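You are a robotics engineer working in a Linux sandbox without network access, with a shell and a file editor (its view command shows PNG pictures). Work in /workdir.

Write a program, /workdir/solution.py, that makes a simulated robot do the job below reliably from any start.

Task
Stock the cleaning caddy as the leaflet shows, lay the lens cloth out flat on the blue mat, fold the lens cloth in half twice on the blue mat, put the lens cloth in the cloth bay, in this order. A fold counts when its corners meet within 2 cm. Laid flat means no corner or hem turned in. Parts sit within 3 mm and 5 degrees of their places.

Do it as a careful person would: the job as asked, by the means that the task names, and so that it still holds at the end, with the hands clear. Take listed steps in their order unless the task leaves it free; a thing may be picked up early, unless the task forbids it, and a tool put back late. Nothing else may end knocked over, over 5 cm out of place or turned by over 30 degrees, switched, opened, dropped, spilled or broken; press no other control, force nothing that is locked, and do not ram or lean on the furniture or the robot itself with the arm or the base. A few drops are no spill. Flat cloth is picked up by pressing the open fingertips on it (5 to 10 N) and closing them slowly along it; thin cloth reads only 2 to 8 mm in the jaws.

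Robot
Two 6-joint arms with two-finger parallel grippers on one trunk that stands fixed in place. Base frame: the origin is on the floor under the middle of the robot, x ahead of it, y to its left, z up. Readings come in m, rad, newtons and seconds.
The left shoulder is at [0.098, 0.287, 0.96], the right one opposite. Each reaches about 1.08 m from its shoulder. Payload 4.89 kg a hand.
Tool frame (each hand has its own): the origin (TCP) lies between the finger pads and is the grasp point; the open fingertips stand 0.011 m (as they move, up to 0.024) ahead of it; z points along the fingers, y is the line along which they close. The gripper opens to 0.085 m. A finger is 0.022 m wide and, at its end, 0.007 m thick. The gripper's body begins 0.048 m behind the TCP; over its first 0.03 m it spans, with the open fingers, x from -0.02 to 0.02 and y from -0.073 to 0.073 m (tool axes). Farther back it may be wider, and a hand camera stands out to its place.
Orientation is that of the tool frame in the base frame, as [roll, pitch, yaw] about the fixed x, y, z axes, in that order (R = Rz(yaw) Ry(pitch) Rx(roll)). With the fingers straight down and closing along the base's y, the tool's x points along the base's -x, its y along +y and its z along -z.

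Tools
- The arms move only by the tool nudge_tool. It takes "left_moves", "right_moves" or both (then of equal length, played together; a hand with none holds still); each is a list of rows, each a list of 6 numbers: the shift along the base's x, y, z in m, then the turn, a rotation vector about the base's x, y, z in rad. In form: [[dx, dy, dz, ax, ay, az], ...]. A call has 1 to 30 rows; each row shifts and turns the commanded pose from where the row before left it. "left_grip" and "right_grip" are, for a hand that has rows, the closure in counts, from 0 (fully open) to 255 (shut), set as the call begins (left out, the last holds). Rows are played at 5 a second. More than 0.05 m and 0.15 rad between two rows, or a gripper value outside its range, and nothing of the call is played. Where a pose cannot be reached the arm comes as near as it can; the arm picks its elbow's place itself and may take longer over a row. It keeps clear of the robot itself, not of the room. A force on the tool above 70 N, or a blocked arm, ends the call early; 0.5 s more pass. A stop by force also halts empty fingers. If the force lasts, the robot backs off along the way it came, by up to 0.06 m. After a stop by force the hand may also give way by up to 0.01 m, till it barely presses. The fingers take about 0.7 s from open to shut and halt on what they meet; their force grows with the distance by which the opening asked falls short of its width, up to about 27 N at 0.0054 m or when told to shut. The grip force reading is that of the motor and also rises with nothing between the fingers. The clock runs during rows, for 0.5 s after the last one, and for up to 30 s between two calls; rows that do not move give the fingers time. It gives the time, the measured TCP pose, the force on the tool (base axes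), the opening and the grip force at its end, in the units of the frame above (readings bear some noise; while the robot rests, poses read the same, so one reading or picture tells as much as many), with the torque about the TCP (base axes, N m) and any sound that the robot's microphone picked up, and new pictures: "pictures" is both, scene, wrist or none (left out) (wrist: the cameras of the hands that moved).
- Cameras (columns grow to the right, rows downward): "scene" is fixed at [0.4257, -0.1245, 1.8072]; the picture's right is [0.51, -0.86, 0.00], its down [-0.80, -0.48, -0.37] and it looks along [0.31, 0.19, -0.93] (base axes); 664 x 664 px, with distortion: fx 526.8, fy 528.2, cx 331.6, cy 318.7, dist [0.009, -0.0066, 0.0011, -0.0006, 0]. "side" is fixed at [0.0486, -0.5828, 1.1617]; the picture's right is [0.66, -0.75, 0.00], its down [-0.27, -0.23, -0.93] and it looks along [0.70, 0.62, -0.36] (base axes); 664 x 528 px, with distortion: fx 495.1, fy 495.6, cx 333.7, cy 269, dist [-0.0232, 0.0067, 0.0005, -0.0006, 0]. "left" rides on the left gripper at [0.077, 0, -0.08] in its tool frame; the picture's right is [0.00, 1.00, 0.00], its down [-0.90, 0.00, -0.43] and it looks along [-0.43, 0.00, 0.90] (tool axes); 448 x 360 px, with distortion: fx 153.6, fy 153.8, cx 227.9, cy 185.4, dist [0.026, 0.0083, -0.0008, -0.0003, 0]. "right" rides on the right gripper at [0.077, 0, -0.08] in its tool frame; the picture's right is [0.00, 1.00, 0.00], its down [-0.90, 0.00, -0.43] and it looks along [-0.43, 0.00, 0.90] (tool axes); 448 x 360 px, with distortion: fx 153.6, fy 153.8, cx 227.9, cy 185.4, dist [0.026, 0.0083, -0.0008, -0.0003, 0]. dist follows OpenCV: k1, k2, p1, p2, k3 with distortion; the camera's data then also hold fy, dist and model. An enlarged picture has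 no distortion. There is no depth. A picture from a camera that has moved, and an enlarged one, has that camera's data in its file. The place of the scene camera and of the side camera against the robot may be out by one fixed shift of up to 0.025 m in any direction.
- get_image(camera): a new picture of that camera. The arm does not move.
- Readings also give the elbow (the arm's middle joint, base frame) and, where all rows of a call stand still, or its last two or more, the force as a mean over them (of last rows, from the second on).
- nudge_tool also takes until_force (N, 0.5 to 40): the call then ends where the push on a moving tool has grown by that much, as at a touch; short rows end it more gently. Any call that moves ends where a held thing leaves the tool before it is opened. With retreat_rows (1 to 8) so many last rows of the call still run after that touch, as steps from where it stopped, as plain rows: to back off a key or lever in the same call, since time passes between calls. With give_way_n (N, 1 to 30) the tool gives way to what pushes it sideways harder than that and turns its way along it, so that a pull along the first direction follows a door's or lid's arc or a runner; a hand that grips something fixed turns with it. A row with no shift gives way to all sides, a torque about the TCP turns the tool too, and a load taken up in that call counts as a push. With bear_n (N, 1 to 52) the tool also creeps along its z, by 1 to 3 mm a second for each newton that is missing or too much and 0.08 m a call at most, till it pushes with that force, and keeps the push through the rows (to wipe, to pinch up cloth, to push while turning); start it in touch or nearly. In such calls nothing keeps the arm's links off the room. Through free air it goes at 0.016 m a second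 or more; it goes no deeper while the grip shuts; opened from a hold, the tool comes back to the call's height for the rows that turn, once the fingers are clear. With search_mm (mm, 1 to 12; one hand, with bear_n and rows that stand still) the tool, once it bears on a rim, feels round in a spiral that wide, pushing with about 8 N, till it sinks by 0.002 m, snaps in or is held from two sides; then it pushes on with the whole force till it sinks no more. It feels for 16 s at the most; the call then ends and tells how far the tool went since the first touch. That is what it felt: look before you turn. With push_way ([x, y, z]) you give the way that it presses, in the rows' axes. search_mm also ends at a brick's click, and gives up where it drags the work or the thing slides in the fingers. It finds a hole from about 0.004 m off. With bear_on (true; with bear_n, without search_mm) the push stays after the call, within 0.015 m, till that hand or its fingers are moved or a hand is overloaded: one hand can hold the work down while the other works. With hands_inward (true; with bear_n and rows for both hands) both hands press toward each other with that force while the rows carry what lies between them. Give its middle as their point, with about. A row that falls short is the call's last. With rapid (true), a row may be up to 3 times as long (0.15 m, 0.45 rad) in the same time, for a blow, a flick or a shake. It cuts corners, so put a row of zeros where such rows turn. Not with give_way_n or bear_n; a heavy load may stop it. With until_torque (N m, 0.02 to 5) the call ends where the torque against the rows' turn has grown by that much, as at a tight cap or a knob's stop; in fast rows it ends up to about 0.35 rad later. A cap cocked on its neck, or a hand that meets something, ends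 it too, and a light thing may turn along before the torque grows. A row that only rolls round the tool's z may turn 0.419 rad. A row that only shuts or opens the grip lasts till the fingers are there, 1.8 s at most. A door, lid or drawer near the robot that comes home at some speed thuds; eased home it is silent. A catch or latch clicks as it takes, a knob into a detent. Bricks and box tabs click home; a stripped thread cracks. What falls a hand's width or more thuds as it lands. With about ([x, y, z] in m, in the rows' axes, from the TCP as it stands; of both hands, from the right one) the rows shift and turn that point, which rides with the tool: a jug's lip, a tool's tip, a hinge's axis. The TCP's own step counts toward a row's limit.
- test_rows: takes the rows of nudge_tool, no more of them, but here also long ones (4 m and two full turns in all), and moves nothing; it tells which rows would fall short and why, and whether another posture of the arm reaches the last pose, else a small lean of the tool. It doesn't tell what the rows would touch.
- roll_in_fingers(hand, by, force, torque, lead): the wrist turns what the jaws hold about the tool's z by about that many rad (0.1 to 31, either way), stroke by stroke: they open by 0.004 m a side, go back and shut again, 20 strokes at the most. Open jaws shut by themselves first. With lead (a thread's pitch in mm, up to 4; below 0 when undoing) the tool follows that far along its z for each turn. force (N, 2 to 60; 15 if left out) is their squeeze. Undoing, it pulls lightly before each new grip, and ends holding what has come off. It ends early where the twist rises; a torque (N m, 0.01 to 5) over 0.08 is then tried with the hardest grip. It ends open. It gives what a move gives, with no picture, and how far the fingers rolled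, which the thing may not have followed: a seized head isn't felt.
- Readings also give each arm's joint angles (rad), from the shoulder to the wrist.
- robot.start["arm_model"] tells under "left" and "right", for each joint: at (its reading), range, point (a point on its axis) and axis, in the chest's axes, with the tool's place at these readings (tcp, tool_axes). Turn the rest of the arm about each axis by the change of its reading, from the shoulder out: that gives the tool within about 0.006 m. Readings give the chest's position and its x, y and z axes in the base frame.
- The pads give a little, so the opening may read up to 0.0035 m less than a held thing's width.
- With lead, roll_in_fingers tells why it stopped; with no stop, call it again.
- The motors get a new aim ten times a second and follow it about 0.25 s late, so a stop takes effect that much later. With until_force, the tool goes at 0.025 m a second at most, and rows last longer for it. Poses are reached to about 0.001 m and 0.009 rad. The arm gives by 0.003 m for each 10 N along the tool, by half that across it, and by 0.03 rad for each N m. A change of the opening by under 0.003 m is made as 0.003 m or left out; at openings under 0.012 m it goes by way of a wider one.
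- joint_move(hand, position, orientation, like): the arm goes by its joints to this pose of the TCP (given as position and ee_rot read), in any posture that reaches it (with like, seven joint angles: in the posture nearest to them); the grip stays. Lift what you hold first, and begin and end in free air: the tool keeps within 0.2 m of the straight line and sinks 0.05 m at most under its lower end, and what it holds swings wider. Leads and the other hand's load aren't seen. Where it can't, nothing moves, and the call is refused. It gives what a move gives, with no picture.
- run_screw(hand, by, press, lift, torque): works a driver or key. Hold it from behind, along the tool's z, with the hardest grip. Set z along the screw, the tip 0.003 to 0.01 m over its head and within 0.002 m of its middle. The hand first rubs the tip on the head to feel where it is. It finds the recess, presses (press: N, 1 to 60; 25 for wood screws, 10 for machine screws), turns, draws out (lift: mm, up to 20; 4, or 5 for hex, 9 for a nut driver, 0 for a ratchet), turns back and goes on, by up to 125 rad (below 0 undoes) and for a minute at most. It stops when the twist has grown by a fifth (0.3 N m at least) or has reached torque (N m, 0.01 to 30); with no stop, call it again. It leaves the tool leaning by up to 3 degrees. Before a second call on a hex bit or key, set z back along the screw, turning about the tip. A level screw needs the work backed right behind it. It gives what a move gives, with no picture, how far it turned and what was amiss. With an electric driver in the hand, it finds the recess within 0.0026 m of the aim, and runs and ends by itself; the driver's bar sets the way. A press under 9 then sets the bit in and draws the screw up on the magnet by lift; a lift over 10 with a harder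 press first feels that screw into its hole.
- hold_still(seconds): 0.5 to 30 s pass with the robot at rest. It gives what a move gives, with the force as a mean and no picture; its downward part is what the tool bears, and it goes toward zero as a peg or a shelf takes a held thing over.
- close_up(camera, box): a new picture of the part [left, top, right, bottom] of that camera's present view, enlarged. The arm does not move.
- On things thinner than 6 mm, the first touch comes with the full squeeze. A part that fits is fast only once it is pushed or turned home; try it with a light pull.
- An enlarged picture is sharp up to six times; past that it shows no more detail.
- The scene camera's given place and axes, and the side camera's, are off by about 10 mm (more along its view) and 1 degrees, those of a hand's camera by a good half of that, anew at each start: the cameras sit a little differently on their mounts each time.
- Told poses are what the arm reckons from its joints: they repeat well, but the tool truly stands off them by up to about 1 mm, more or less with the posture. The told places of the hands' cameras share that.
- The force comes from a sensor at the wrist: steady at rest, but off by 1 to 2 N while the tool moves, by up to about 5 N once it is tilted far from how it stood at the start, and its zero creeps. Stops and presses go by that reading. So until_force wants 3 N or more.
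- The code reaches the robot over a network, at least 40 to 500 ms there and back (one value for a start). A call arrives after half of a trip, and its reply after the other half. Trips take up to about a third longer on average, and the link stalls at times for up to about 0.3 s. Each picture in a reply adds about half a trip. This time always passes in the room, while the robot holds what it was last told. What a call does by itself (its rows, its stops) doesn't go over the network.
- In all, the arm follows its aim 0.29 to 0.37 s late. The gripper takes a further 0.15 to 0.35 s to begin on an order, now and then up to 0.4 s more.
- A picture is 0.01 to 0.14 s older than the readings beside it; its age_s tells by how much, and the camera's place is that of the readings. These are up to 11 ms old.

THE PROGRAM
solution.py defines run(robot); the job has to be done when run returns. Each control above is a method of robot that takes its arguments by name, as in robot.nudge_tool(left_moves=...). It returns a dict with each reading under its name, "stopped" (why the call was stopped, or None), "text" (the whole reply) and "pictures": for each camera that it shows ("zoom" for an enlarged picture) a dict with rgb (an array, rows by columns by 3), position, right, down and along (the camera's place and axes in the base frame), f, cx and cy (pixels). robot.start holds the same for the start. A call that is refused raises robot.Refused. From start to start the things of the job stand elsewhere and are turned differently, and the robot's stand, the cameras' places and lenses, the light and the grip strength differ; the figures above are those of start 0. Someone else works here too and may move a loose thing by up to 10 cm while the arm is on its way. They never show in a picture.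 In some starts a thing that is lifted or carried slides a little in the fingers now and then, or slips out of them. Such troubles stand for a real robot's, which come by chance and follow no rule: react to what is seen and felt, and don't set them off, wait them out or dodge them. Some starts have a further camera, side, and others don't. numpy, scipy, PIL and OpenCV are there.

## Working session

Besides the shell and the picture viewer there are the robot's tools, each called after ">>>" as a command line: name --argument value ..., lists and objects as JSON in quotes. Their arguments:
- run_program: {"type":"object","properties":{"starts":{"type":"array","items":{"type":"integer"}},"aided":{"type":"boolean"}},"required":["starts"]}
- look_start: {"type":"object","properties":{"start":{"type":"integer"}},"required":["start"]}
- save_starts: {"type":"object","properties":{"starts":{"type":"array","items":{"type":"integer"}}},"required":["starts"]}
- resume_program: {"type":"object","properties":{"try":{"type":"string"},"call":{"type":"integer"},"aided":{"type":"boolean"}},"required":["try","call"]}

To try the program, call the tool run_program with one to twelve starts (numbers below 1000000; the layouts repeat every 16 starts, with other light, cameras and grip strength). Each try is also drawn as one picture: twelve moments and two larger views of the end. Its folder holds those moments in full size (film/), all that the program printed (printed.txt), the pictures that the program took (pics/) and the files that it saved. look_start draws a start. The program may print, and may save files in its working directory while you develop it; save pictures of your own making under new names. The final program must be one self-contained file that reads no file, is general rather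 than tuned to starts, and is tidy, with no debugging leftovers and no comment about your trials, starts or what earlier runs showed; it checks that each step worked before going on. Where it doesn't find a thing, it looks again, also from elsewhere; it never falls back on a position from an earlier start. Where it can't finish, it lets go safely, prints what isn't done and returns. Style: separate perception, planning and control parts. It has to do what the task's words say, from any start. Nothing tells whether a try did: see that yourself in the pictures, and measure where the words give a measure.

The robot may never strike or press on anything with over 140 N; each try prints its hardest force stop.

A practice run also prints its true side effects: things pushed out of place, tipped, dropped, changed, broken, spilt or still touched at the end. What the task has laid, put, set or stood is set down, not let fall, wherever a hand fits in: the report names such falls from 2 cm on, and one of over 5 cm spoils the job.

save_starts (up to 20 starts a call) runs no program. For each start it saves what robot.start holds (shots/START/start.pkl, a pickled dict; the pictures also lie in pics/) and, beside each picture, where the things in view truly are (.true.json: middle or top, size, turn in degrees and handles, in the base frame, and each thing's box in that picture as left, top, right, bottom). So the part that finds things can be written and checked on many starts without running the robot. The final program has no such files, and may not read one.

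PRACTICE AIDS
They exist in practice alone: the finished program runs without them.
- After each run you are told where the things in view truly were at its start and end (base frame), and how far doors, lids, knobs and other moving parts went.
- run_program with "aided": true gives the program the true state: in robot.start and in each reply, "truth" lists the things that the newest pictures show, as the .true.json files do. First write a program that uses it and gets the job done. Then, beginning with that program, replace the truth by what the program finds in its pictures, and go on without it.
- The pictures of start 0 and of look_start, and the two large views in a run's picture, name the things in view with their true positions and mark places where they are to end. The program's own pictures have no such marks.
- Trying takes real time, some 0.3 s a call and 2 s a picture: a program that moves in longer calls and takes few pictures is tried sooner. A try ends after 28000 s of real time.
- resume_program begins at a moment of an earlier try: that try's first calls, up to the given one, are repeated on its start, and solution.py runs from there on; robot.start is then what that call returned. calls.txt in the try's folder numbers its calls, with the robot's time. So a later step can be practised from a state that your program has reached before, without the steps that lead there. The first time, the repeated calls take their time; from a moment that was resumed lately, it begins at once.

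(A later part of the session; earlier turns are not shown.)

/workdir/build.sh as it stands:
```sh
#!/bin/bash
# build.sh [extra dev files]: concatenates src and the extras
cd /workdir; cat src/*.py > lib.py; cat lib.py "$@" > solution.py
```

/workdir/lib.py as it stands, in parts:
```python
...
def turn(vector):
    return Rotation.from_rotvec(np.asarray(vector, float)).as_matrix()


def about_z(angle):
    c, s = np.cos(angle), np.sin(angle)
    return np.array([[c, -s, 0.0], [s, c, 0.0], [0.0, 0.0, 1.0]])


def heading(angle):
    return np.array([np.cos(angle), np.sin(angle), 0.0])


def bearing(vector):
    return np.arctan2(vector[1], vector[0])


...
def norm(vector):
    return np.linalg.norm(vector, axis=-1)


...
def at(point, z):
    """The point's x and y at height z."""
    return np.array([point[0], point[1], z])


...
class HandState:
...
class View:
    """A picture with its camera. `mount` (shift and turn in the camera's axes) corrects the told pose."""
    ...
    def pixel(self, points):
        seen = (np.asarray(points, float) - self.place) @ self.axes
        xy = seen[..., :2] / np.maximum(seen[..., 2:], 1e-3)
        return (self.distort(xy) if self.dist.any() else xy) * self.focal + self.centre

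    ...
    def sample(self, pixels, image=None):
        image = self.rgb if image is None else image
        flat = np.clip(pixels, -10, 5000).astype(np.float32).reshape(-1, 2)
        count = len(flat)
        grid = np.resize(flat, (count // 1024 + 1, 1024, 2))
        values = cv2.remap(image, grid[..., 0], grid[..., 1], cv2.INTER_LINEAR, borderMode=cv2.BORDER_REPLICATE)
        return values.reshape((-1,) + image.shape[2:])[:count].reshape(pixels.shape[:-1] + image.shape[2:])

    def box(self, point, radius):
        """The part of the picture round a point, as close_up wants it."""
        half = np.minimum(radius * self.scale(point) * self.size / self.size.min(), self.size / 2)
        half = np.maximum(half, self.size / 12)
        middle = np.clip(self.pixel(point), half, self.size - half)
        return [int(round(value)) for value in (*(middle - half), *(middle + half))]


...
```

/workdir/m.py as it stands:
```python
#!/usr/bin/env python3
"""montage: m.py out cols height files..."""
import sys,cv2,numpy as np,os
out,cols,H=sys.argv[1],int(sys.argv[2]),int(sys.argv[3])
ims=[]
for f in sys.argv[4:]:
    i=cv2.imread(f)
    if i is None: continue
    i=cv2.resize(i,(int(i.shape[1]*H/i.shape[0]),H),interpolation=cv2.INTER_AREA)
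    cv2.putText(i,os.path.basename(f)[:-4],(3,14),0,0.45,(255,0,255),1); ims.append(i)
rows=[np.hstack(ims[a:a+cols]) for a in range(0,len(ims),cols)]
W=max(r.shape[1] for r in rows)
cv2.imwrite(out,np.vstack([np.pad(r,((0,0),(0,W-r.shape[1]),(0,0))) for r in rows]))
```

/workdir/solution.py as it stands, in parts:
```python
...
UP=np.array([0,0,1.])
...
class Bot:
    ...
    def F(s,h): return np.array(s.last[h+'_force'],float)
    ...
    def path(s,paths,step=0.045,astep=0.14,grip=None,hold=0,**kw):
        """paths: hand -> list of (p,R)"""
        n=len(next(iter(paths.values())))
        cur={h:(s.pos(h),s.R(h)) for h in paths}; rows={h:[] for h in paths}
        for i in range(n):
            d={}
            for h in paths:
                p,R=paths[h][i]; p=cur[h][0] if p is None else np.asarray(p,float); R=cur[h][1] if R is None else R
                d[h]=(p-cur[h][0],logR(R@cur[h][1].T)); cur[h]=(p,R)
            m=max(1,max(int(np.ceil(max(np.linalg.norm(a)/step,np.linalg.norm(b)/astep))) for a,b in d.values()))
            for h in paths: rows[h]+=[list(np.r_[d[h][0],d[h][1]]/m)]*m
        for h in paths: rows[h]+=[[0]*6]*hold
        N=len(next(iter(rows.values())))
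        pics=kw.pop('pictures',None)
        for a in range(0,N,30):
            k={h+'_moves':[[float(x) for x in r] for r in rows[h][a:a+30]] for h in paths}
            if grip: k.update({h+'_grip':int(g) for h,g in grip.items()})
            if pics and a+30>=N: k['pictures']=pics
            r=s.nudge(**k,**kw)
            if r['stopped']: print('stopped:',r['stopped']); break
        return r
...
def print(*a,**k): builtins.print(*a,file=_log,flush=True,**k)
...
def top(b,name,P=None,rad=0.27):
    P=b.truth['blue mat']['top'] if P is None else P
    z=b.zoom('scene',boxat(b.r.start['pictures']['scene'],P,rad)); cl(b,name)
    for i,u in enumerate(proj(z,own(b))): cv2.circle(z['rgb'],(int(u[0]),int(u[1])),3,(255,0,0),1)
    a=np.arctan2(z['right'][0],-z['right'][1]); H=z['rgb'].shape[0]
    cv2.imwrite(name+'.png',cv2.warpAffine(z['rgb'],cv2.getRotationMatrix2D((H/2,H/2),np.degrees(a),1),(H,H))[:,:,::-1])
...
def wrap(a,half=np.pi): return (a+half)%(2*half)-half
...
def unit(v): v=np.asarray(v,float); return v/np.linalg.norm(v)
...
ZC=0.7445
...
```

```bash
cd /workdir; cat > src/b_things.py <<'E'
# ---------------------------------------------------------------- the robot and the things of the job

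HANDS = ("left", "right")
SIDE = {"left": 1, "right": -1}
STROKE = 0.085          # the widest opening of the jaws
FINGER = 0.022          # a finger's width
TIP = 0.023             # the shut fingertips, ahead of the TCP
PAD_END = 0.0095        # the end of an open pad's face, ahead of the TCP
MOUNT_ERROR = {"scene": [0.015, 0.015, 0.02] + [0.015] * 3,
               "left": [0.005] * 3 + [0.008] * 3,
               "right": [0.005] * 3 + [0.008] * 3}

BENCH_HEIGHT = 0.74     # a first guess; the height that counts is measured
MAT = 0.38
MAT_THICKNESS = 0.002
CLOTH = 0.30
CLOTH_THICKNESS = 0.0025

E
cat > src/m_arm.py <<'E'

# ---------------------------------------------------------------- planning: poses and reach

FINGERS_DOWN = np.diag([-1.0, 1.0, -1.0])


@dataclass
class Pose:
    """A hand's pose: fingers down, turned by yaw (0: closing along y, camera toward the robot), then leant."""
    position: np.ndarray
    yaw: float
    lean: np.ndarray = field(default_factory=lambda: np.zeros(3))

    @property
    def axes(self):
        return turn(self.lean) @ about_z(self.yaw) @ FINGERS_DOWN

    @property
    def tip(self):
        return self.position + TIP * self.axes[:, 2]

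    def shifted(self, shift):
        return Pose(self.position + shift, self.yaw, self.lean)

    def raised(self, height):
        return self.shifted(UP * height)

    def toward(self, other, share):
        return Pose(self.position + share * (other.position - self.position),
                    self.yaw + share * (other.yaw - self.yaw), self.lean + share * (other.lean - self.lean))


def leaning(direction, angle):
    """The lean that tips the hand's body toward a direction."""
    return np.cross(UP, unit(direction)) * angle


def arm_root(hand):
    return np.array([0.06, 0.42 * SIDE[hand], 0.96])


def arm_bearing(hand, point):
    """The direction of the arm's plane when its wrist stands over the point."""
    way = (np.asarray(point)[:2] - arm_root(hand)[:2])
    return bearing(way) + SIDE[hand] * np.arcsin(min(1.0, 0.134 / norm(way)))


def usable_yaw(hand, point, yaw):
    """The same turn of the hand, counted from the middle of the wrist's range."""
    middle = arm_bearing(hand, point)
    return middle + wrap(yaw - middle)


def stretch(hand, pose):
    """How far the arm is stretched in a pose: 1 with a straight elbow."""
    fingers = pose.axes[:, 2]
    wrist = pose.position - 0.242 * fingers
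    plane = heading(arm_bearing(hand, wrist))
    elbow_to = wrist - arm_root(hand) - 0.1 * unit(np.cross(fingers, np.cross(UP, plane)))
    return np.hypot(elbow_to @ plane, elbow_to[2]) / 0.817


def in_reach(hand, pose):
    return stretch(hand, pose) < 0.975 and abs(pose.yaw - arm_bearing(hand, pose.position)) < 2.95


def tips_at(hand, tip, yaw, lean=(0.0, 0.0, 0.0), level=False):
    """The pose with the shut fingertips at a point, leant back only as far as the arm's reach demands.

    With `level` the added lean keeps both fingertips at one height.
    """
    back = arm_bearing(hand, tip)
    if level:
        back += wrap(yaw - back, np.pi / 2)
    for angle in np.arange(0, 0.9, 0.02):
        pose = Pose(np.asarray(tip, float), yaw, np.asarray(lean, float) + leaning(-heading(back), angle))
        pose = pose.shifted(-TIP * pose.axes[:, 2])
        if stretch(hand, pose) < 0.975:
            break
    return pose


def tip_setback(opening):
    """How far the fingertips stand behind their shut place at this opening."""
    return 0.011 * (opening / STROKE) ** 2.7


def parked(hand):
    return Pose(np.array([0.42, 0.5 * SIDE[hand], 1.05]), 0.0)

E
cat > src/s_control.py <<'E'

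# ---------------------------------------------------------------- control: hands and cameras

class Trouble(Exception):
    """A step that did not work and cannot be put right."""


class Body:
    """The robot's hands and cameras, with their newest readings."""

    def __init__(self, robot):
        self.robot = robot
        self.readings = dict(robot.start)
        self.mounts = {camera: np.zeros(6) for camera in MOUNT_ERROR}
        self.first_views = {camera: self.view(camera) for camera in self.mounts}

    def note(self, reply):
        self.readings.update({key: value for key, value in reply.items() if key.startswith(HANDS)})
        return reply

    def state(self, hand):
        axes = Rotation.from_euler("xyz", self.readings[hand + "_ee_rot"]).as_matrix()
        return HandState(np.array(self.readings[hand + "_position"], float), axes, self.opening(hand))

    def pose(self, hand):
        state = self.state(hand)
        across = np.cross(-UP, state.axes[:, 2])
        lean = unit(across) * np.arctan2(norm(across), -state.axes[2, 2])
        yaw = bearing(-(turn(-lean) @ state.axes)[:, 0])
        return Pose(state.position, usable_yaw(hand, state.position, yaw), lean)

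    def tip(self, hand):
        return self.pose(hand).tip

    def opening(self, hand):
        return self.readings[hand + "_opening"]

    def force(self, hand):
        return np.array(self.readings[hand + "_force"], float)

    def view(self, camera, point=None, radius=None):
        """A new picture; with a point, an enlarged one of what lies within the radius round it."""
        hand = self.state(camera) if camera in HANDS else None
        if point is None:
            picture = self.robot.get_image(camera=camera)["pictures"][camera]
        else:
            first = self.first_views[camera]
            if hand:
                point = first.hand.position + first.hand.axes @ hand.axes.T @ (point - hand.position)
            picture = self.robot.close_up(camera=camera, box=first.box(point, radius))["pictures"]["zoom"]
        return View(picture, self.mounts[camera], hand)

    def play(self, rows, openings=None, **options):
        """Play rows for one hand or both; gives the reason if they were stopped."""
        grips = {hand + "_grip": int(np.clip(round(255 * (1 - opening / STROKE)), 0, 255))
                 for hand, opening in (openings or {}).items()}
        for first in range(0, max(map(len, rows.values())), 30):
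            moves = {hand + "_moves": np.asarray(part[first:first + 30], float).tolist() for hand, part in rows.items()}
            reply = self.note(self.robot.nudge_tool(**moves, **grips, **options))
            if reply["stopped"]:
                return reply["stopped"]
        return None

    def rows_for(self, ways, step, spin):
        """Rows that take each hand through its list of poses, the hands in time with each other."""
        rows = {hand: [] for hand in ways}
        now = {hand: self.pose(hand) for hand in ways}
        for poses in zip(*ways.values()):
            goal = dict(zip(ways, poses))
            count = int(max(max(norm(goal[h].position - now[h].position) / step,
                                np.hypot(goal[h].yaw - now[h].yaw, norm(goal[h].lean - now[h].lean)) / spin)
                            for h in ways)) + 1
            for hand in ways:
                between = [now[hand].toward(goal[hand], k / count) for k in range(count + 1)]
                rows[hand] += [np.r_[b.position - a.position, Rotation.from_matrix(b.axes @ a.axes.T).as_rotvec()]
                               for a, b in zip(between, between[1:])]
            now = goal
        return rows

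    def move(self, ways, openings=None, step=0.045, spin=0.14, rest=0, **options):
        rows = self.rows_for(ways, step, spin)
        return self.play({hand: part + [np.zeros(6)] * rest for hand, part in rows.items()}, openings, **options)

    def shift(self, shifts, count, openings=None, **options):
        rows = {hand: [np.r_[np.asarray(shift, float) / count, 0, 0, 0]] * count for hand, shift in shifts.items()}
        return self.play(rows, openings, **options)

    def stay(self, hands, count=1, openings=None, **options):
        return self.shift({hand: np.zeros(3) for hand in hands}, count, openings, **options)

    def jaws(self, openings):
        return self.stay(openings, 1, openings)

    def park(self, hands=HANDS):
        """Up, and back to where the arms hide nothing from the scene camera."""
        ways = {}
        for hand in hands:
            now = self.pose(hand)
            ways[hand] = [now.raised(max(0.0, 0.96 - now.position[2])), parked(hand)]
        return self.move(ways)

E
cat > dev/dbg.py <<'E'

import builtins, os, pickle, time
np.set_printoptions(precision=4, suppress=True, linewidth=170)
_log=open('log.txt','w')
def log(*a): builtins.print(*a,file=_log,flush=True)
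def variant(): return int(os.getcwd().split('start')[-1].split('_')[0])//16
TRUTH={}; CLOCK=[0,0]
class Spy:
    def __init__(s,r): s._r=r; s.start=r.start; s.Refused=r.Refused; s._n(r.start)
    def _n(s,x):
        for t in x.get('truth') or []: TRUTH[t['name']]=t
        if 'clock' in x: CLOCK[0]=x['clock']
        if x.get('stopped'): log('   [%d %.0f] stopped:'%(CLOCK[1],CLOCK[0]),x['stopped'][:150])
        return x
    def __getattr__(s,n):
        f=getattr(s._r,n)
        def g(**k): CLOCK[1]+=1; return s._n(f(**k))
        return g
def own(): return np.array(TRUTH['lens cloth']['own_corners'])
def cl(tag=''):
    t=TRUTH['lens cloth']; log('[%d %.0f]'%(CLOCK[1],CLOCK[0]),tag,'cloth',t['own_corners'],t.get('lies_open'),t.get('top_z'))
def save(name,v): cv2.imwrite(name+'.png',v.rgb[:,:,::-1].astype(np.uint8))
def topview(v,P,rad,z=0.744,n=500):
    a=np.linspace(rad,-rad,n); X,Y=np.meshgrid(P[0]+a,P[1]+a,indexing='ij')
    return v.sample(v.pixel(np.stack([X,Y,X*0+z],-1))).astype(np.uint8)
def top(b,name,P,rad=0.25):
    v=b.view('scene',P,rad*1.2); cl(name); cv2.imwrite(name+'.png',topview(v,P,rad)[:,:,::-1])
def wz(b,name,h='left'): save(name,b.view(h,b.tip(h),0.05))
E
cat > dev/e16.py <<'E'
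DN=[0,0,-1]; ZC=0.7445
def touch_pose(h,P,yaw,z,lean=(0,0,0)):
    p=tips_at(h,at(P,z),yaw,lean,level=True); return p.raised(0.011*np.sin(norm(p.lean)))
def pinch(b,G,w,force=7):
    b.move({h:[touch_pose(h,P,y,ZC+0.07,l),touch_pose(h,P,y,ZC+0.003-tip_setback(w),l)] for h,(P,y,l) in G.items()},{h:w for h in G})
    b.stay(G,5,bear_n=force,push_way=DN); b.stay(G,2,{h:0 for h in G},bear_n=force,push_way=DN); log('pinched',[(h,b.opening(h)) for h in G])
def taut(b,most,F=4):
    d=b.tip('left')-b.tip('right'); u=unit(d); n=int(min(30,(most-norm(d))/0.003))
    if n>0: b.shift({h:u*SIDE[h]*0.0015*n for h in HANDS},n,until_force=F)
    s=norm(b.tip('left')-b.tip('right')); log('taut',s); return s
def pair(mid,a,sep,rel,lean=None,extra=np.zeros(3)):
    return {h:tips_at(h,np.array(mid)+SIDE[h]*heading(a)*sep/2,a+rel[h],(lean or {}).get(h,np.zeros(3))+extra) for h in HANDS}
def go(b,pairs,**k): return b.move({h:[p[h] for p in pairs] for h in HANDS},**k)
def run(robot):
    robot=Spy(robot); b=Body(robot); M=np.array(TRUTH['blue mat']['top']); cl()
    for n,t in list(TRUTH.items()):
        if t.get('foot_top_z') and 'caddy' not in n:
            sv=View(robot.get_image(camera='side')['pictures']['side'],np.zeros(6)) if 'sv' not in dir() else sv
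            pickle.dump((t,robot.close_up(camera='side',box=sv.box(np.array(t['centre']),0.08))['pictures']['zoom']),open('side_'+n.replace(' ','_')+'.pkl','wb'))
    save('leaflet',b.view('scene',M+[0.30,0,0.08],0.2))
    C=own(); Lh=C[np.argsort(-C[:,1])[:2]].mean(0); Rh=C[np.argsort(C[:,1])[:2]].mean(0); u=unit((Lh-Rh)*[1,1,0]); a=bearing(u); Z=np.zeros(3)
    rel={'left':-np.pi,'right':0}
    pinch(b,{'left':(Lh-u*0.016,a+rel['left'],Z),'right':(Rh+u*0.016,a+rel['right'],Z)},0.05)
    m=(b.tip('left')+b.tip('right'))/2; sep=norm(b.tip('left')-b.tip('right'))-0.003; L=0.13; H=0.742+L+0.03
    go(b,[pair(at(m,H),a,sep,rel)],step=0.02); sep=taut(b,sep+0.03)-0.005
    ln={'left':leaning([-1,0,0],0.35)}; d=np.array([0,-1.,0]); E=np.array([0.79,M[1]-0.07,0.742]); S=E-d*(L+0.03)
    for a1 in (2.8,3.0,3.14):
        g=pair(at(E,0.76),a1,sep,rel,ln)
        log(a1,robot.test_rows(**{h+'_moves':[r.tolist() for r in x] for h,x in b.rows_for({h:[g[h].raised(0.1),g[h]] for h in HANDS},0.2,0.4).items()})['text'][:300])
    go(b,[pair(at(m+(S-m)*k,H),a+(np.pi-a)*k,sep,rel,{'left':ln['left']*k}) for k in np.linspace(0.1,1,12)],step=0.03); a=np.pi
    go(b,[pair(p,a,sep,rel,ln) for p in (S+d*0.03+UP*(L-0.035),E-d*0.035+UP*0.03)],step=0.02)
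    go(b,[pair(E+UP*0.014,a,sep,rel,ln,leaning(d,0.3))],step=0.012,spin=0.08)
    b.stay(HANDS,2,{h:0.03 for h in HANDS})
    b.move({h:[b.pose(h).shifted(d*0.02+UP*0.02),b.pose(h).shifted(d*0.02+UP*0.1)] for h in HANDS},step=0.02)
    b.park(); top(b,'top1',M)
    C=own(); F=C.mean(0); Rr=np.array([F[0],F[1]-0.147,0.742]); a=np.pi/2
    pinch(b,{'left':(F-[0,0.02,0],a+rel['left'],Z),'right':(Rr+[0,0.016,0],a+rel['right'],Z)},0.05); wz(b,'f2a')
    m=(b.tip('left')+b.tip('right'))/2; sep=norm(b.tip('left')-b.tip('right'))-0.003; H=0.742+L+0.015
    go(b,[pair(at(m,H),a,sep,rel)],step=0.02); sep=taut(b,sep+0.03)-0.005
    d=np.array([-1.,0,0]); E=np.array([M[0]-0.07,M[1],0.742]); S=E-d*(L+0.03)
    go(b,[pair(p,a,sep,rel) for p in (at(S,H),S+d*0.03+UP*(L-0.035),E-d*0.035+UP*0.03)],step=0.02)
    go(b,[pair(E+UP*0.014,a,sep,rel,None,leaning(d,0.3))],step=0.012,spin=0.08)
    b.stay(HANDS,2,{h:0.035 for h in HANDS})
    b.move({h:[b.pose(h).shifted(d*0.02+UP*0.02),b.pose(h).shifted(d*0.02+UP*0.1)] for h in HANDS},step=0.02)
    b.park(); top(b,'top2',M)
E
./build.sh dev/dbg.py dev/e16.py; python3 -c "import ast;ast.parse(open('/workdir/solution.py').read())"
```

```text
(no output)
```

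>>> resume_program --try "015_start78" --call 63 --aided true

```text
start 78: the program ran to its end; ended at 179 s after 39 calls; force stops 0; side effects: none; picture: runs/019_start78/film.png
truly, at the start (base frame, m): cleaning caddy middle [0.79, -0.414, 0.755], turned 96.0 degrees; lens cleaner bottle middle [0.714, 0.153, 0.786], turned -45.0 degrees; rinse bottle middle [0.643, 0.147, 0.786], turned -80.0 degrees; air blower middle [0.799, 0.206, 0.801], turned -88.0 degrees; swab tube middle [0.646, 0.393, 0.782], turned -19.0 degrees; lens brush middle [0.775, 0.454, 0.787], turned 88.0 degrees; loupe middle [0.757, 0.372, 0.767], turned 134.0 degrees; lens tissue pack middle [0.684, 0.22, 0.776], turned -158.0 degrees; lens cloth middle [0.906, 0.259, 0.747], its own corners [[0.894, 0.351, 0.756], [0.889, 0.133, 0.741], [0.914, 0.297, 0.744], [0.916, 0.204, 0.757]], 35% lying open; blue mat top [0.818, -0.075, 0.742], turned -90.0 degrees; cloth bay top [0.855, -0.406, 0.744], turned 96.0 degrees
truly, at the end (base frame, m): cleaning caddy middle [0.79, -0.414, 0.755], turned 96.0 degrees; lens cleaner bottle middle [0.714, 0.153, 0.786], turned -45.0 degrees; rinse bottle middle [0.643, 0.147, 0.786], turned -80.0 degrees; air blower middle [0.799, 0.206, 0.801], turned -88.0 degrees; swab tube middle [0.646, 0.393, 0.782], turned -19.0 degrees; lens brush middle [0.775, 0.454, 0.787], turned 88.0 degrees; loupe middle [0.757, 0.372, 0.767], turned 134.0 degrees; lens tissue pack middle [0.684, 0.22, 0.776], turned -158.0 degrees; lens cloth middle [0.797, -0.088, 0.746], its own corners [[0.647, -0.007, 0.757], [0.946, -0.032, 0.743], [0.944, -0.028, 0.743], [0.643, -0.033, 0.749]], 51% lying open; blue mat top [0.818, -0.075,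 0.742], turned -90.0 degrees; cloth bay top [0.855, -0.406, 0.744], turned 96.0 degrees
```

```bash
cd /workdir; cat runs/019_start78/log.txt; ls runs/019_start78; python3 - <<'E'
import pickle,glob,cv2
for f in glob.glob('/workdir/runs/019_start78/side_*.pkl'):
    t,p=pickle.load(open(f,'rb')); cv2.imwrite(f[:-4]+'.png',p['rgb'][:,:,::-1])
E
python3 m.py v/a.png 4 450 runs/019_start78/{top1,top2,f2a,leaflet}.png;  python3 m.py v/b.png 4 400 runs/019_start78/side_*.png
```

```text
[3 125]  cloth [[0.658, 0.09, 0.745], [0.628, -0.196, 0.744], [0.92, -0.231, 0.743], [0.936, 0.07, 0.746]] 1.0 0.758
pinched [('left', 0.0032), ('right', 0.0032)]
   [17 142] stopped: stopped in row 6 (right hand): the force on the tool changed by as much as was asked; the commanded pose now lies on the row's line, as far along as t
taut 0.2689025740336792
2.8 every row is in reach
3.0 every row is in reach
3.14 every row is in reach
[27 155] top1 cloth [[0.647, -0.007, 0.757], [0.946, -0.032, 0.743], [0.944, -0.028, 0.743], [0.643, -0.033, 0.749]] 0.51 0.767
pinched [('left', 0.0), ('right', 0.0)]
taut 0.1588974837744599
[39 179] top2 cloth [[0.647, -0.007, 0.757], [0.946, -0.032, 0.743], [0.944, -0.028, 0.743], [0.643, -0.033, 0.749]] 0.51 0.766
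calls.txt
f2a.png
film
film.png
leaflet.png
log.txt
pics
printed.txt
side_air_blower.pkl
side_lens_brush.pkl
side_lens_cleaner_bottle.pkl
side_lens_tissue_pack.pkl
side_loupe.pkl
side_rinse_bottle.pkl
side_swab_tube.pkl
solution.py
top1.png
top2.png
```

View /workdir/v/a.png

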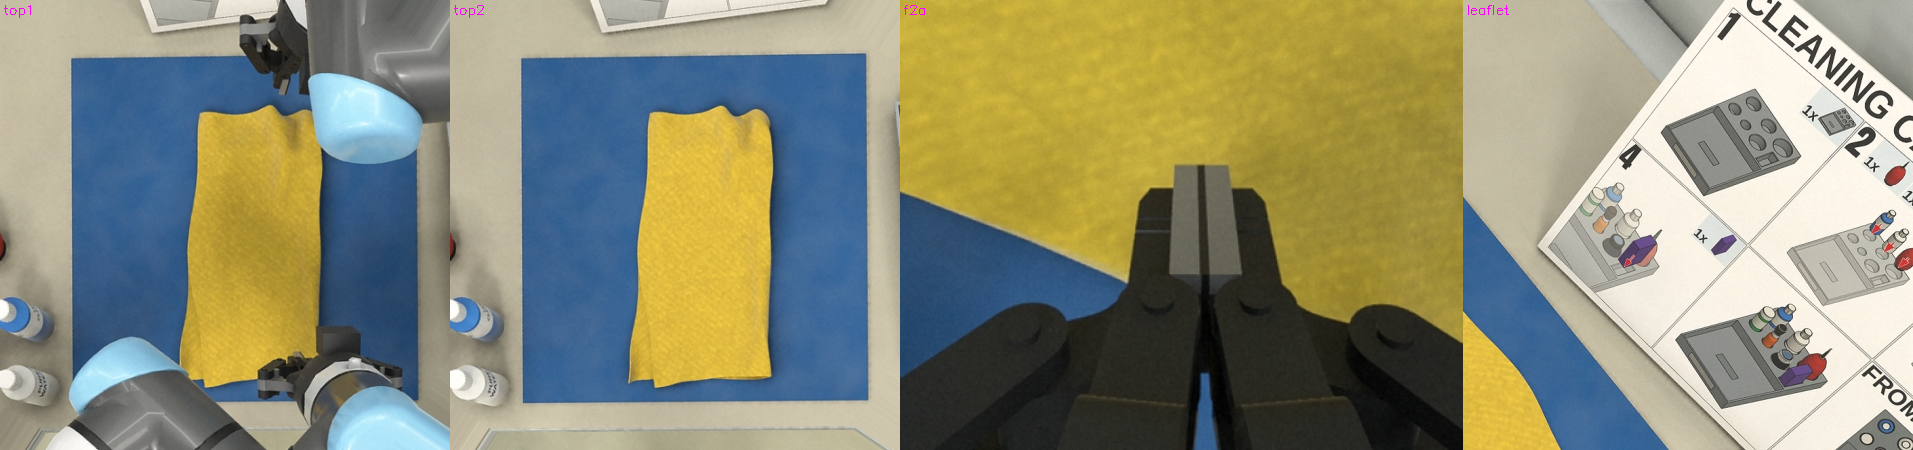

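View /workdir/v/b.png

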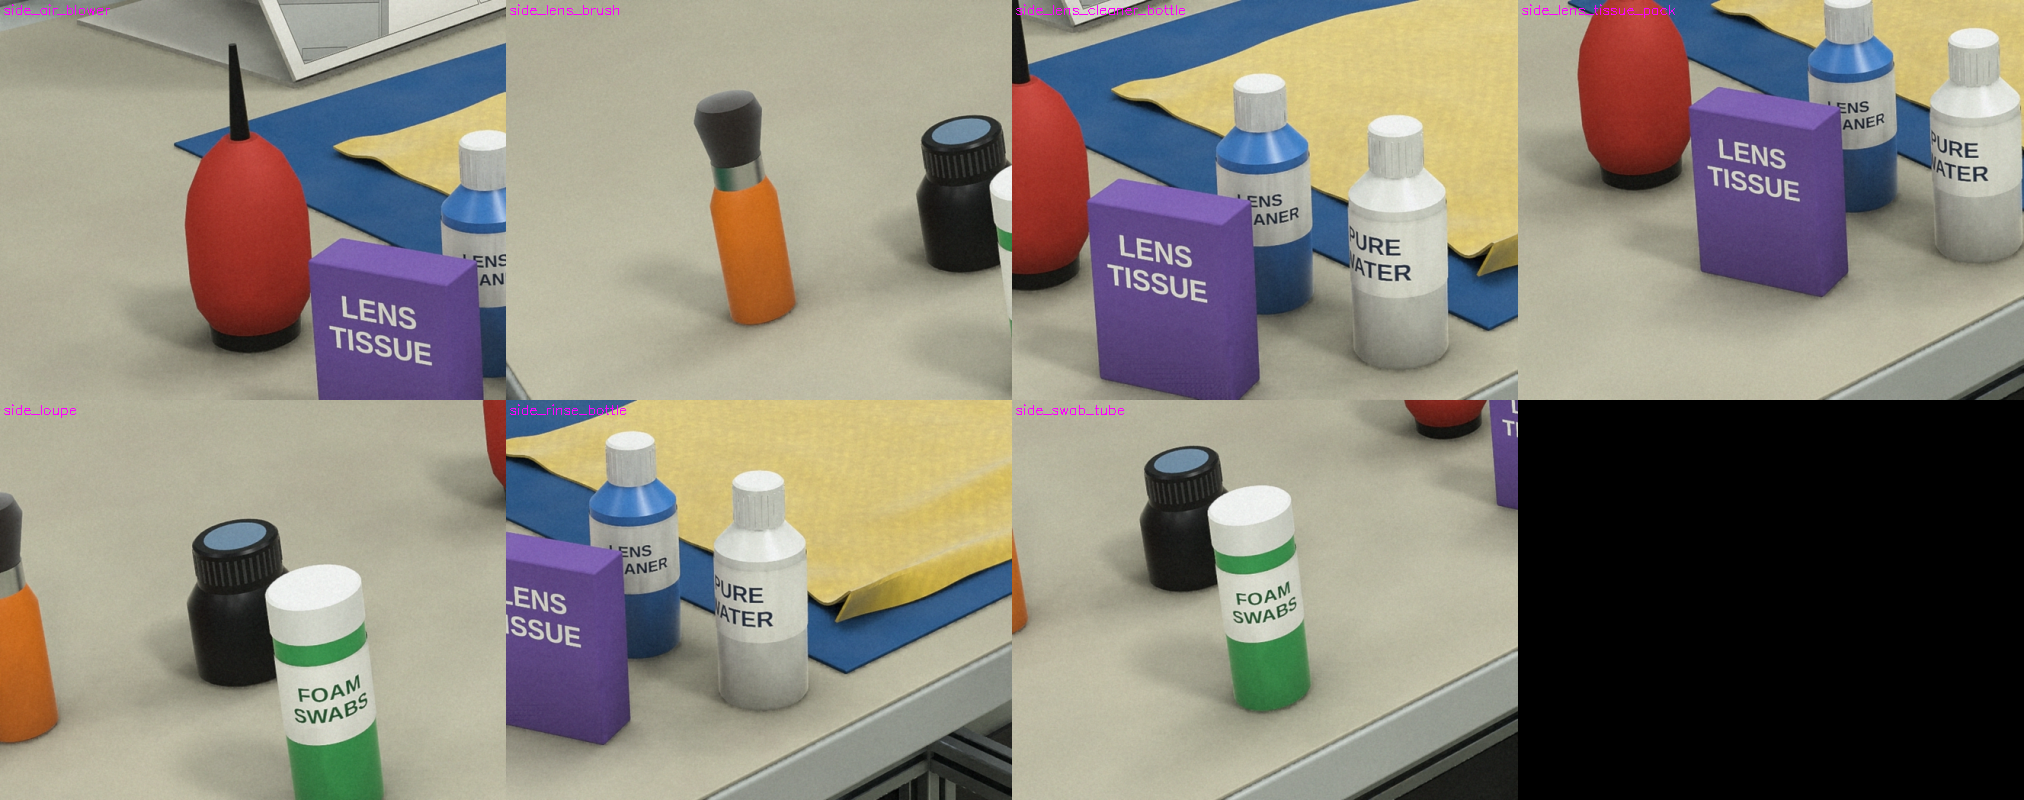

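```bash
cd /workdir; tail -32 runs/019_start78/calls.txt | cut -c1-420
```

```text
71 126.0 s close_up
72 126.1 s close_up
73 126.2 s close_up
74 126.4 s close_up
75 126.5 s close_up
76 130.5 s nudge_tool
77 132.2 s nudge_tool
78 138.1 s nudge_tool
79 140.4 s nudge_tool
80 142.2 s nudge_tool
81 142.2 s test_rows
82 142.3 s test_rows
83 142.4 s test_rows
84 146.9 s nudge_tool
85 149.8 s nudge_tool
86 151.6 s nudge_tool
87 153.1 s nudge_tool
88 154.2 s nudge_tool
89 155.3 s nudge_tool
90 155.4 s close_up
91 157.6 s nudge_tool
92 159.3 s nudge_tool
93 161.2 s nudge_tool
94 161.3 s close_up
95 163.3 s nudge_tool
96 165.8 s nudge_tool
97 169.7 s nudge_tool
98 171.2 s nudge_tool
99 172.9 s nudge_tool
100 174.8 s nudge_tool
101 178.7 s nudge_tool
102 178.8 s close_up
```

```bash
cd /workdir; python3 - <<'E'
s=open('src/s_control.py').read()
s=s.replace('''        rows = self.rows_for(ways, step, spin)
        return self.play({hand: part + [np.zeros(6)] * rest for hand, part in rows.items()}, openings, **options)
''','''        """Take the hands through their poses; gives the reason if they did not get there."""
        rows = self.rows_for(ways, step, spin)
        stopped = self.play({hand: part + [np.zeros(6)] * rest for hand, part in rows.items()}, openings, **options)
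        if not stopped and any(norm(self.pose(hand).position - ways[hand][-1].position) > 0.015 for hand in ways):
            return "the arm fell short"
        return stopped
''')
s=s.replace('''            ways[hand] = [now.raised(max(0.0, 0.96 - now.position[2])), parked(hand)]''','''            ways[hand] = [tips_at(hand, at(now.tip, max(now.tip[2], 0.93)), now.yaw, now.lean), parked(hand)]''')
open('src/s_control.py','w').write(s)
s=open('dev/e16.py').read()
a=s.index("    for n,t in list(TRUTH"); b=s.index("    C=own(); Lh")
s=s[:a]+s[b:]
s=s.replace("C=own(); Lh=C[np.argsort(-C[:,1])[:2]].mean(0); Rh=C[np.argsort(C[:,1])[:2]].mean(0);","C=own(); Lh=C[3]+0.149*unit(C[0]-C[3]); Rh=C[2]+0.149*unit(C[1]-C[2]);")
a=s.index("    for a1 in (2.8"); b=s.index("    go(b,[pair(at(m+(S-m)")
s=s[:a]+s[b:]
s=s.replace("b.park();","log(b.park());")
s=s.replace("C=own(); F=C.mean(0); Rr=np.array([F[0],F[1]-0.147,0.742])","C=own(); F=C.mean(0); Rr=np.array([F[0],F[1]-0.143,0.742])")
s+='''    C=own(); F=C.mean(0); P=np.array([F[0]-0.145+0.035,F[1]-0.07,0.742]); log(P)
    pinch(b,{'right':(P,np.pi/2,Z)},0.05); wz(b,'g','right')
    B=TRUTH['cloth bay']; E=np.array(B['top']); t=np.radians(B['yaw']); d=heading(t-np.pi/2); yaw=t; H=0.744+0.15
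    log(b.move({'right':[tips_at('right',at(b.tip('right'),H+0.04),np.pi/2)]},step=0.02)); save('hang',b.view('side',b.tip('right')-UP*0.07,0.12)); cl('hang')
'''
open('dev/e16.py','w').write(s)
E
cat >> dev/e16.py <<'E'
    d=-d; E=E+d*0.045; S=E-d*0.11
    log(b.move({'right':[tips_at('right',p,yaw) for p in (at(S,H+0.04),at(S,0.744+0.115),E-d*0.03+UP*0.04,E+UP*0.014)]},step=0.02))
    b.stay(['right'],2,{'right':0.035}); b.move({'right':[b.pose('right').raised(0.08)]},step=0.02); b.park(); top(b,'top3',E)
E
./build.sh dev/dbg.py dev/e16.py
```

```text
(no output)
```

>>> resume_program --try "015_start78" --call 63 --aided true

```text
start 78: the program crashed; ended at 193 s after 32 calls; force stops 0; side effects: cc cloth is still touched; picture: runs/020_start78/film.png
truly, at the start (base frame, m): cleaning caddy middle [0.79, -0.414, 0.755], turned 96.0 degrees; lens cleaner bottle middle [0.714, 0.153, 0.786], turned -45.0 degrees; rinse bottle middle [0.643, 0.147, 0.786], turned -80.0 degrees; air blower middle [0.799, 0.206, 0.801], turned -88.0 degrees; swab tube middle [0.646, 0.393, 0.782], turned -19.0 degrees; lens brush middle [0.775, 0.454, 0.787], turned 88.0 degrees; loupe middle [0.757, 0.372, 0.767], turned 134.0 degrees; lens tissue pack middle [0.684, 0.22, 0.776], turned -158.0 degrees; lens cloth middle [0.906, 0.259, 0.747], its own corners [[0.894, 0.351, 0.756], [0.889, 0.133, 0.741], [0.914, 0.297, 0.744], [0.916, 0.204, 0.757]], 35% lying open; blue mat top [0.818, -0.075, 0.742], turned -90.0 degrees; cloth bay top [0.855, -0.406, 0.744], turned 96.0 degrees
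truly, at the end (base frame, m): cleaning caddy middle [0.79, -0.414, 0.755], turned 96.0 degrees; lens cleaner bottle middle [0.714, 0.153, 0.786], turned -45.0 degrees; rinse bottle middle [0.643, 0.147, 0.786], turned -80.0 degrees; air blower middle [0.799, 0.206, 0.801], turned -88.0 degrees; swab tube middle [0.646, 0.393, 0.782], turned -19.0 degrees; lens brush middle [0.775, 0.454, 0.787], turned 88.0 degrees; loupe middle [0.757, 0.372, 0.767], turned 134.0 degrees; lens tissue pack middle [0.684, 0.22, 0.776], turned -158.0 degrees; lens cloth middle [0.74, -0.087, 0.816], its own corners [[0.626, -0.16, 0.754], [0.876, -0.035, 0.743], [0.799, -0.013, 0.743], [0.64, -0.042, 0.922]], 26% lying open; blue mat top [0.818, -0.075, 0.742], turned -90.0 degrees; cloth bay top [0.855, -0.406, 0.744], turned 96.0 degrees
Traceback (most recent call last):
  File "solution.py", line 553, in run
    log(b.move({'right':[tips_at('right',at(b.tip('right'),H+0.04),np.pi/2)]},step=0.02)); save('hang',b.view('side',b.tip('right')-UP*0.07,0.12)); cl('hang')
                                                                                                       ~~~~~~^^^^^^^^^^^^^^^^^^^^^^^^^^^^^^^^^^^^
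  File "solution.py", line 426, in view
    first = self.first_views[camera]
            ~~~~~~~~~~~~~~~~^^^^^^^^
KeyError: 'side'
```

```bash
cd /workdir; cat runs/020_start78/log.txt; python3 m.py v/a.png 3 450 runs/020_start78/{top1,f2a,top2,g,hang,top3}.png
```

```text
[3 125]  cloth [[0.658, 0.09, 0.745], [0.628, -0.196, 0.744], [0.92, -0.231, 0.743], [0.936, 0.07, 0.746]] 1.0 0.758
pinched [('left', 0.0047), ('right', 0.0025)]
   [8 141] stopped: stopped in row 6 (right hand): the force on the tool changed by as much as was asked; the commanded pose now lies on the row's line, as far along as t
taut 0.2685784146535436
the arm fell short
[15 155] top1 cloth [[0.641, -0.016, 0.755], [0.938, -0.014, 0.743], [0.939, -0.012, 0.744], [0.639, -0.023, 0.751]] 0.52 0.757
pinched [('left', 0.0), ('right', 0.0)]
taut 0.16077177552758465
None
[27 179] top2 cloth [[0.64, -0.018, 0.755], [0.938, -0.016, 0.743], [0.938, -0.015, 0.744], [0.639, -0.024, 0.751]] 0.52 0.758
[ 0.6788 -0.0883  0.742 ]
pinched [('right', 0.004)]
None[ WARN:0@0.022] global loadsave.cpp:275 findDecoder imread_('runs/020_start78/hang.png'): can't open/read file: check file path/integrity
[ WARN:0@0.022] global loadsave.cpp:275 findDecoder imread_('runs/020_start78/top3.png'): can't open/read file: check file path/integrity
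```

View /workdir/v/a.png

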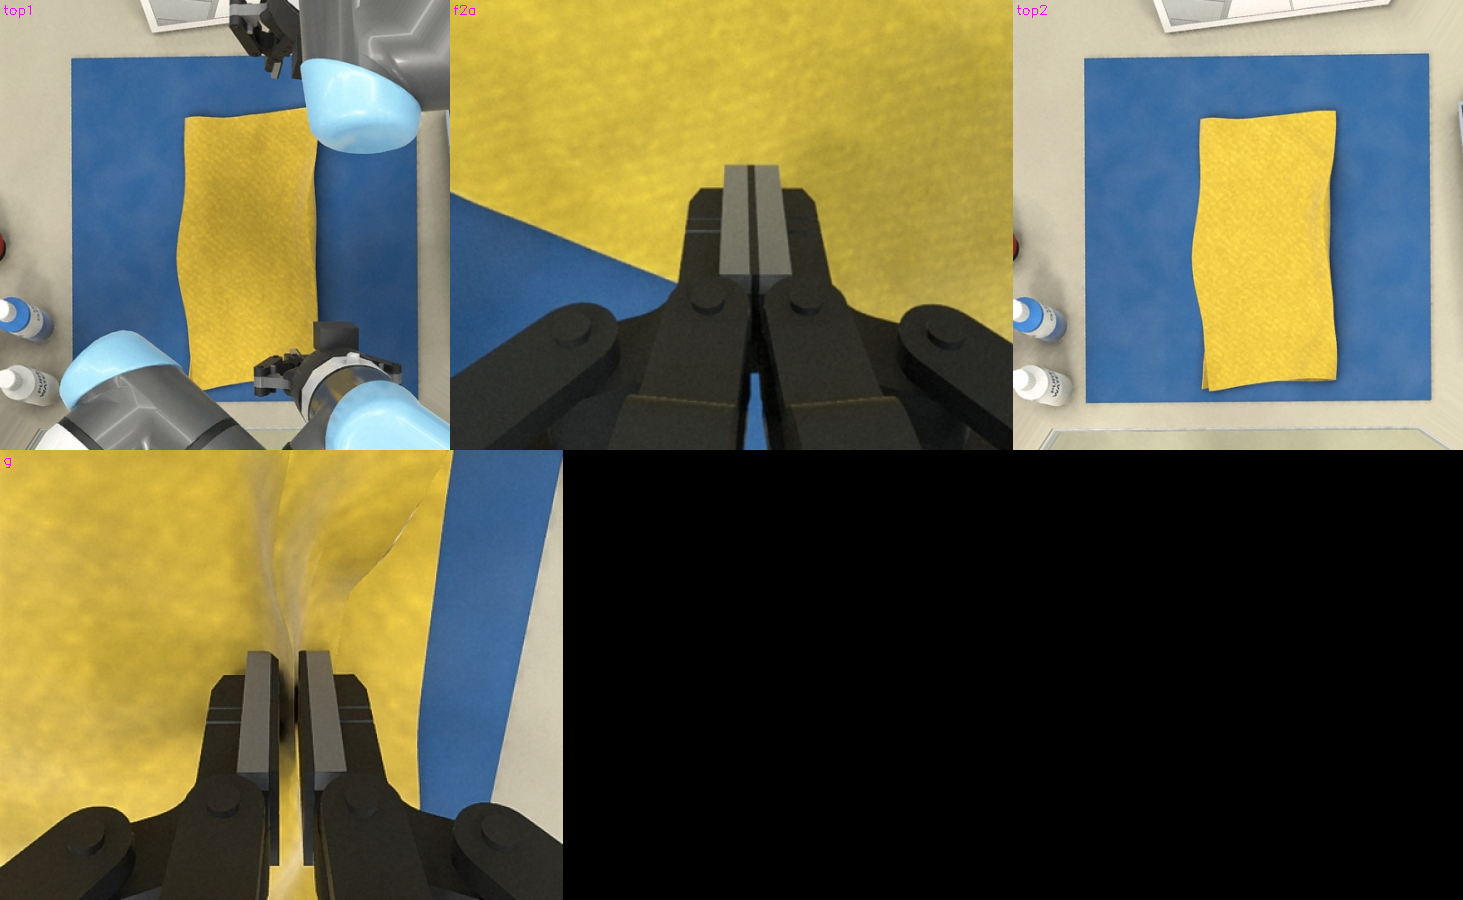

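```bash
cd /workdir; python3 - <<'E'
s=open('dev/dbg.py').read()
s=s.replace("        return x\n","        s.text=x.get('text','')\n        if 'short' in s.text and not x.get('stopped'): log('   [%d] text:'%CLOCK[1],s.text[:400].replace('\\n',' '))\n        return x\n")
open('dev/dbg.py','w').write(s)
s=open('dev/e16.py').read()
s=s.replace("log(b.park()); top(b,'top1',M)","log(b.park(['left'])); log(robot.text[:300]); log(b.park(['right'])); top(b,'top1',M)")
s=s.replace("b=Body(robot);","b=Body(robot); b.mounts['side']=np.zeros(6); b.first_views['side']=b.view('side');")
open('dev/e16.py','w').write(s)
E
./build.sh dev/dbg.py dev/e16.py
```

```text
(no output)
```

>>> resume_program --try "015_start78" --call 63 --aided true

```text
start 78: the program ran to its end; ended at 211 s after 40 calls; force stops 0; side effects: none; picture: runs/021_start78/film.png
truly, at the start (base frame, m): cleaning caddy middle [0.79, -0.414, 0.755], turned 96.0 degrees; lens cleaner bottle middle [0.714, 0.153, 0.786], turned -45.0 degrees; rinse bottle middle [0.643, 0.147, 0.786], turned -80.0 degrees; air blower middle [0.799, 0.206, 0.801], turned -88.0 degrees; swab tube middle [0.646, 0.393, 0.782], turned -19.0 degrees; lens brush middle [0.775, 0.454, 0.787], turned 88.0 degrees; loupe middle [0.757, 0.372, 0.767], turned 134.0 degrees; lens tissue pack middle [0.684, 0.22, 0.776], turned -158.0 degrees; lens cloth middle [0.906, 0.259, 0.747], its own corners [[0.894, 0.351, 0.756], [0.889, 0.133, 0.741], [0.914, 0.297, 0.744], [0.916, 0.204, 0.757]], 35% lying open; blue mat top [0.818, -0.075, 0.742], turned -90.0 degrees; cloth bay top [0.855, -0.406, 0.744], turned 96.0 degrees
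truly, at the end (base frame, m): cleaning caddy middle [0.79, -0.414, 0.755], turned 96.0 degrees; lens cleaner bottle middle [0.714, 0.153, 0.786], turned -45.0 degrees; rinse bottle middle [0.643, 0.147, 0.786], turned -80.0 degrees; air blower middle [0.799, 0.206, 0.801], turned -88.0 degrees; swab tube middle [0.646, 0.393, 0.782], turned -19.0 degrees; lens brush middle [0.775, 0.454, 0.787], turned 88.0 degrees; loupe middle [0.757, 0.372, 0.767], turned 134.0 degrees; lens tissue pack middle [0.684, 0.22, 0.776], turned -158.0 degrees; lens cloth middle [0.882, -0.388, 0.765], its own corners [[0.888, -0.383, 0.745], [0.935, -0.38, 0.745], [0.924, -0.328, 0.745], [0.891, -0.338, 0.745]], 20% lying open; blue mat top [0.818, -0.075, 0.742], turned -90.0 degrees; cloth bay top [0.855, -0.406, 0.744], turned 96.0 degrees
```

```bash
cd /workdir; cat runs/021_start78/log.txt; python3 m.py v/a.png 3 450 runs/021_start78/{top1,f2a,top2,g,hang,top3}.png
```

```text
[4 125]  cloth [[0.658, 0.09, 0.745], [0.628, -0.196, 0.744], [0.92, -0.231, 0.743], [0.936, 0.07, 0.746]] 1.0 0.758
pinched [('left', 0.0029), ('right', 0.0025)]
   [9 141] stopped: stopped in row 6 (right hand): the force on the tool changed by as much as was asked; the commanded pose now lies on the row's line, as far along as t
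taut 0.2680281565332117
   [14] text: clock: 153.0 left_position: [0.6503, -0.1716, 0.8651] left_ee_rot: [2.831, 0.347, 3.086] left_force: [-0.9, -1.4, -0.2] left_wrist_torque: [0.2, -0.14, 0.08] left_opening: 0.0295 left_finger_force: 0.0 left_joint angles: [0.754, 0.972, 0.0, 0.92, 1.95, 2.03, 0.74] left_elbow: [0.3109, 0.174, 1.2001] left hand out of reach, approached as far as the arm can: row 6 (row 6: the arm would meet the othe
   [15] text: clock: 153.9 left_position: [0.65, -0.1718, 0.8679] left_ee_rot: [2.831, 0.347, 3.086] left_force: [-1.0, -2.1, -0.3] left_wrist_torque: [0.28, -0.15, 0.1] left_opening: 0.0295 left_finger_force: 0.0 left_joint angles: [0.754, 0.969, 0.0, 0.918, 1.944, 2.03, 0.74] left_elbow: [0.31, 0.175, 1.2009] left hand out of reach, approached as far as the arm can: row 1 (row 1: the arm would meet the other 
the arm fell short
clock: 153.9
left_position: [0.65, -0.1718, 0.8679]
left_ee_rot: [2.831, 0.347, 3.086]
left_force: [-1.0, -2.1, -0.3]
left_wrist_torque: [0.28, -0.15, 0.1]
left_opening: 0.0295
left_finger_force: 0.0
left_joint angles: [0.754, 0.969, 0.0, 0.918, 1.944, 2.03, 0.74]
left_elbow: [0.31, 0.175, 1.2009]
l
None
[17 160] top1 cloth [[0.638, -0.038, 0.748], [0.938, -0.014, 0.743], [0.942, -0.011, 0.743], [0.645, -0.019, 0.744]] 0.51 0.759
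pinched [('left', 0.0047), ('right', 0.0079)]
   [23 173] stopped: stopped in row 7 (right hand): the force on the tool changed by as much as was asked; the commanded pose now lies on the row's line, as far along as t
taut 0.11614116043725069
None
[29 186] top2 cloth [[0.799, -0.133, 0.743], [0.849, -0.065, 0.743], [0.882, -0.018, 0.745], [0.869, -0.026, 0.759]] 0.29 0.787
[ 0.7398 -0.1305  0.742 ]
pinched [('right', 0.005)]
None
[35 197] hang cloth [[0.777, -0.147, 0.75], [0.767, -0.113, 0.745], [0.747, -0.047, 0.787], [0.716, -0.045, 0.764]] 0.18 0.945
None
[40 210] top3 cloth [[0.888, -0.383, 0.745], [0.935, -0.38, 0.745], [0.924, -0.328, 0.745], [0.891, -0.338, 0.745]] 0.2 0.813
```

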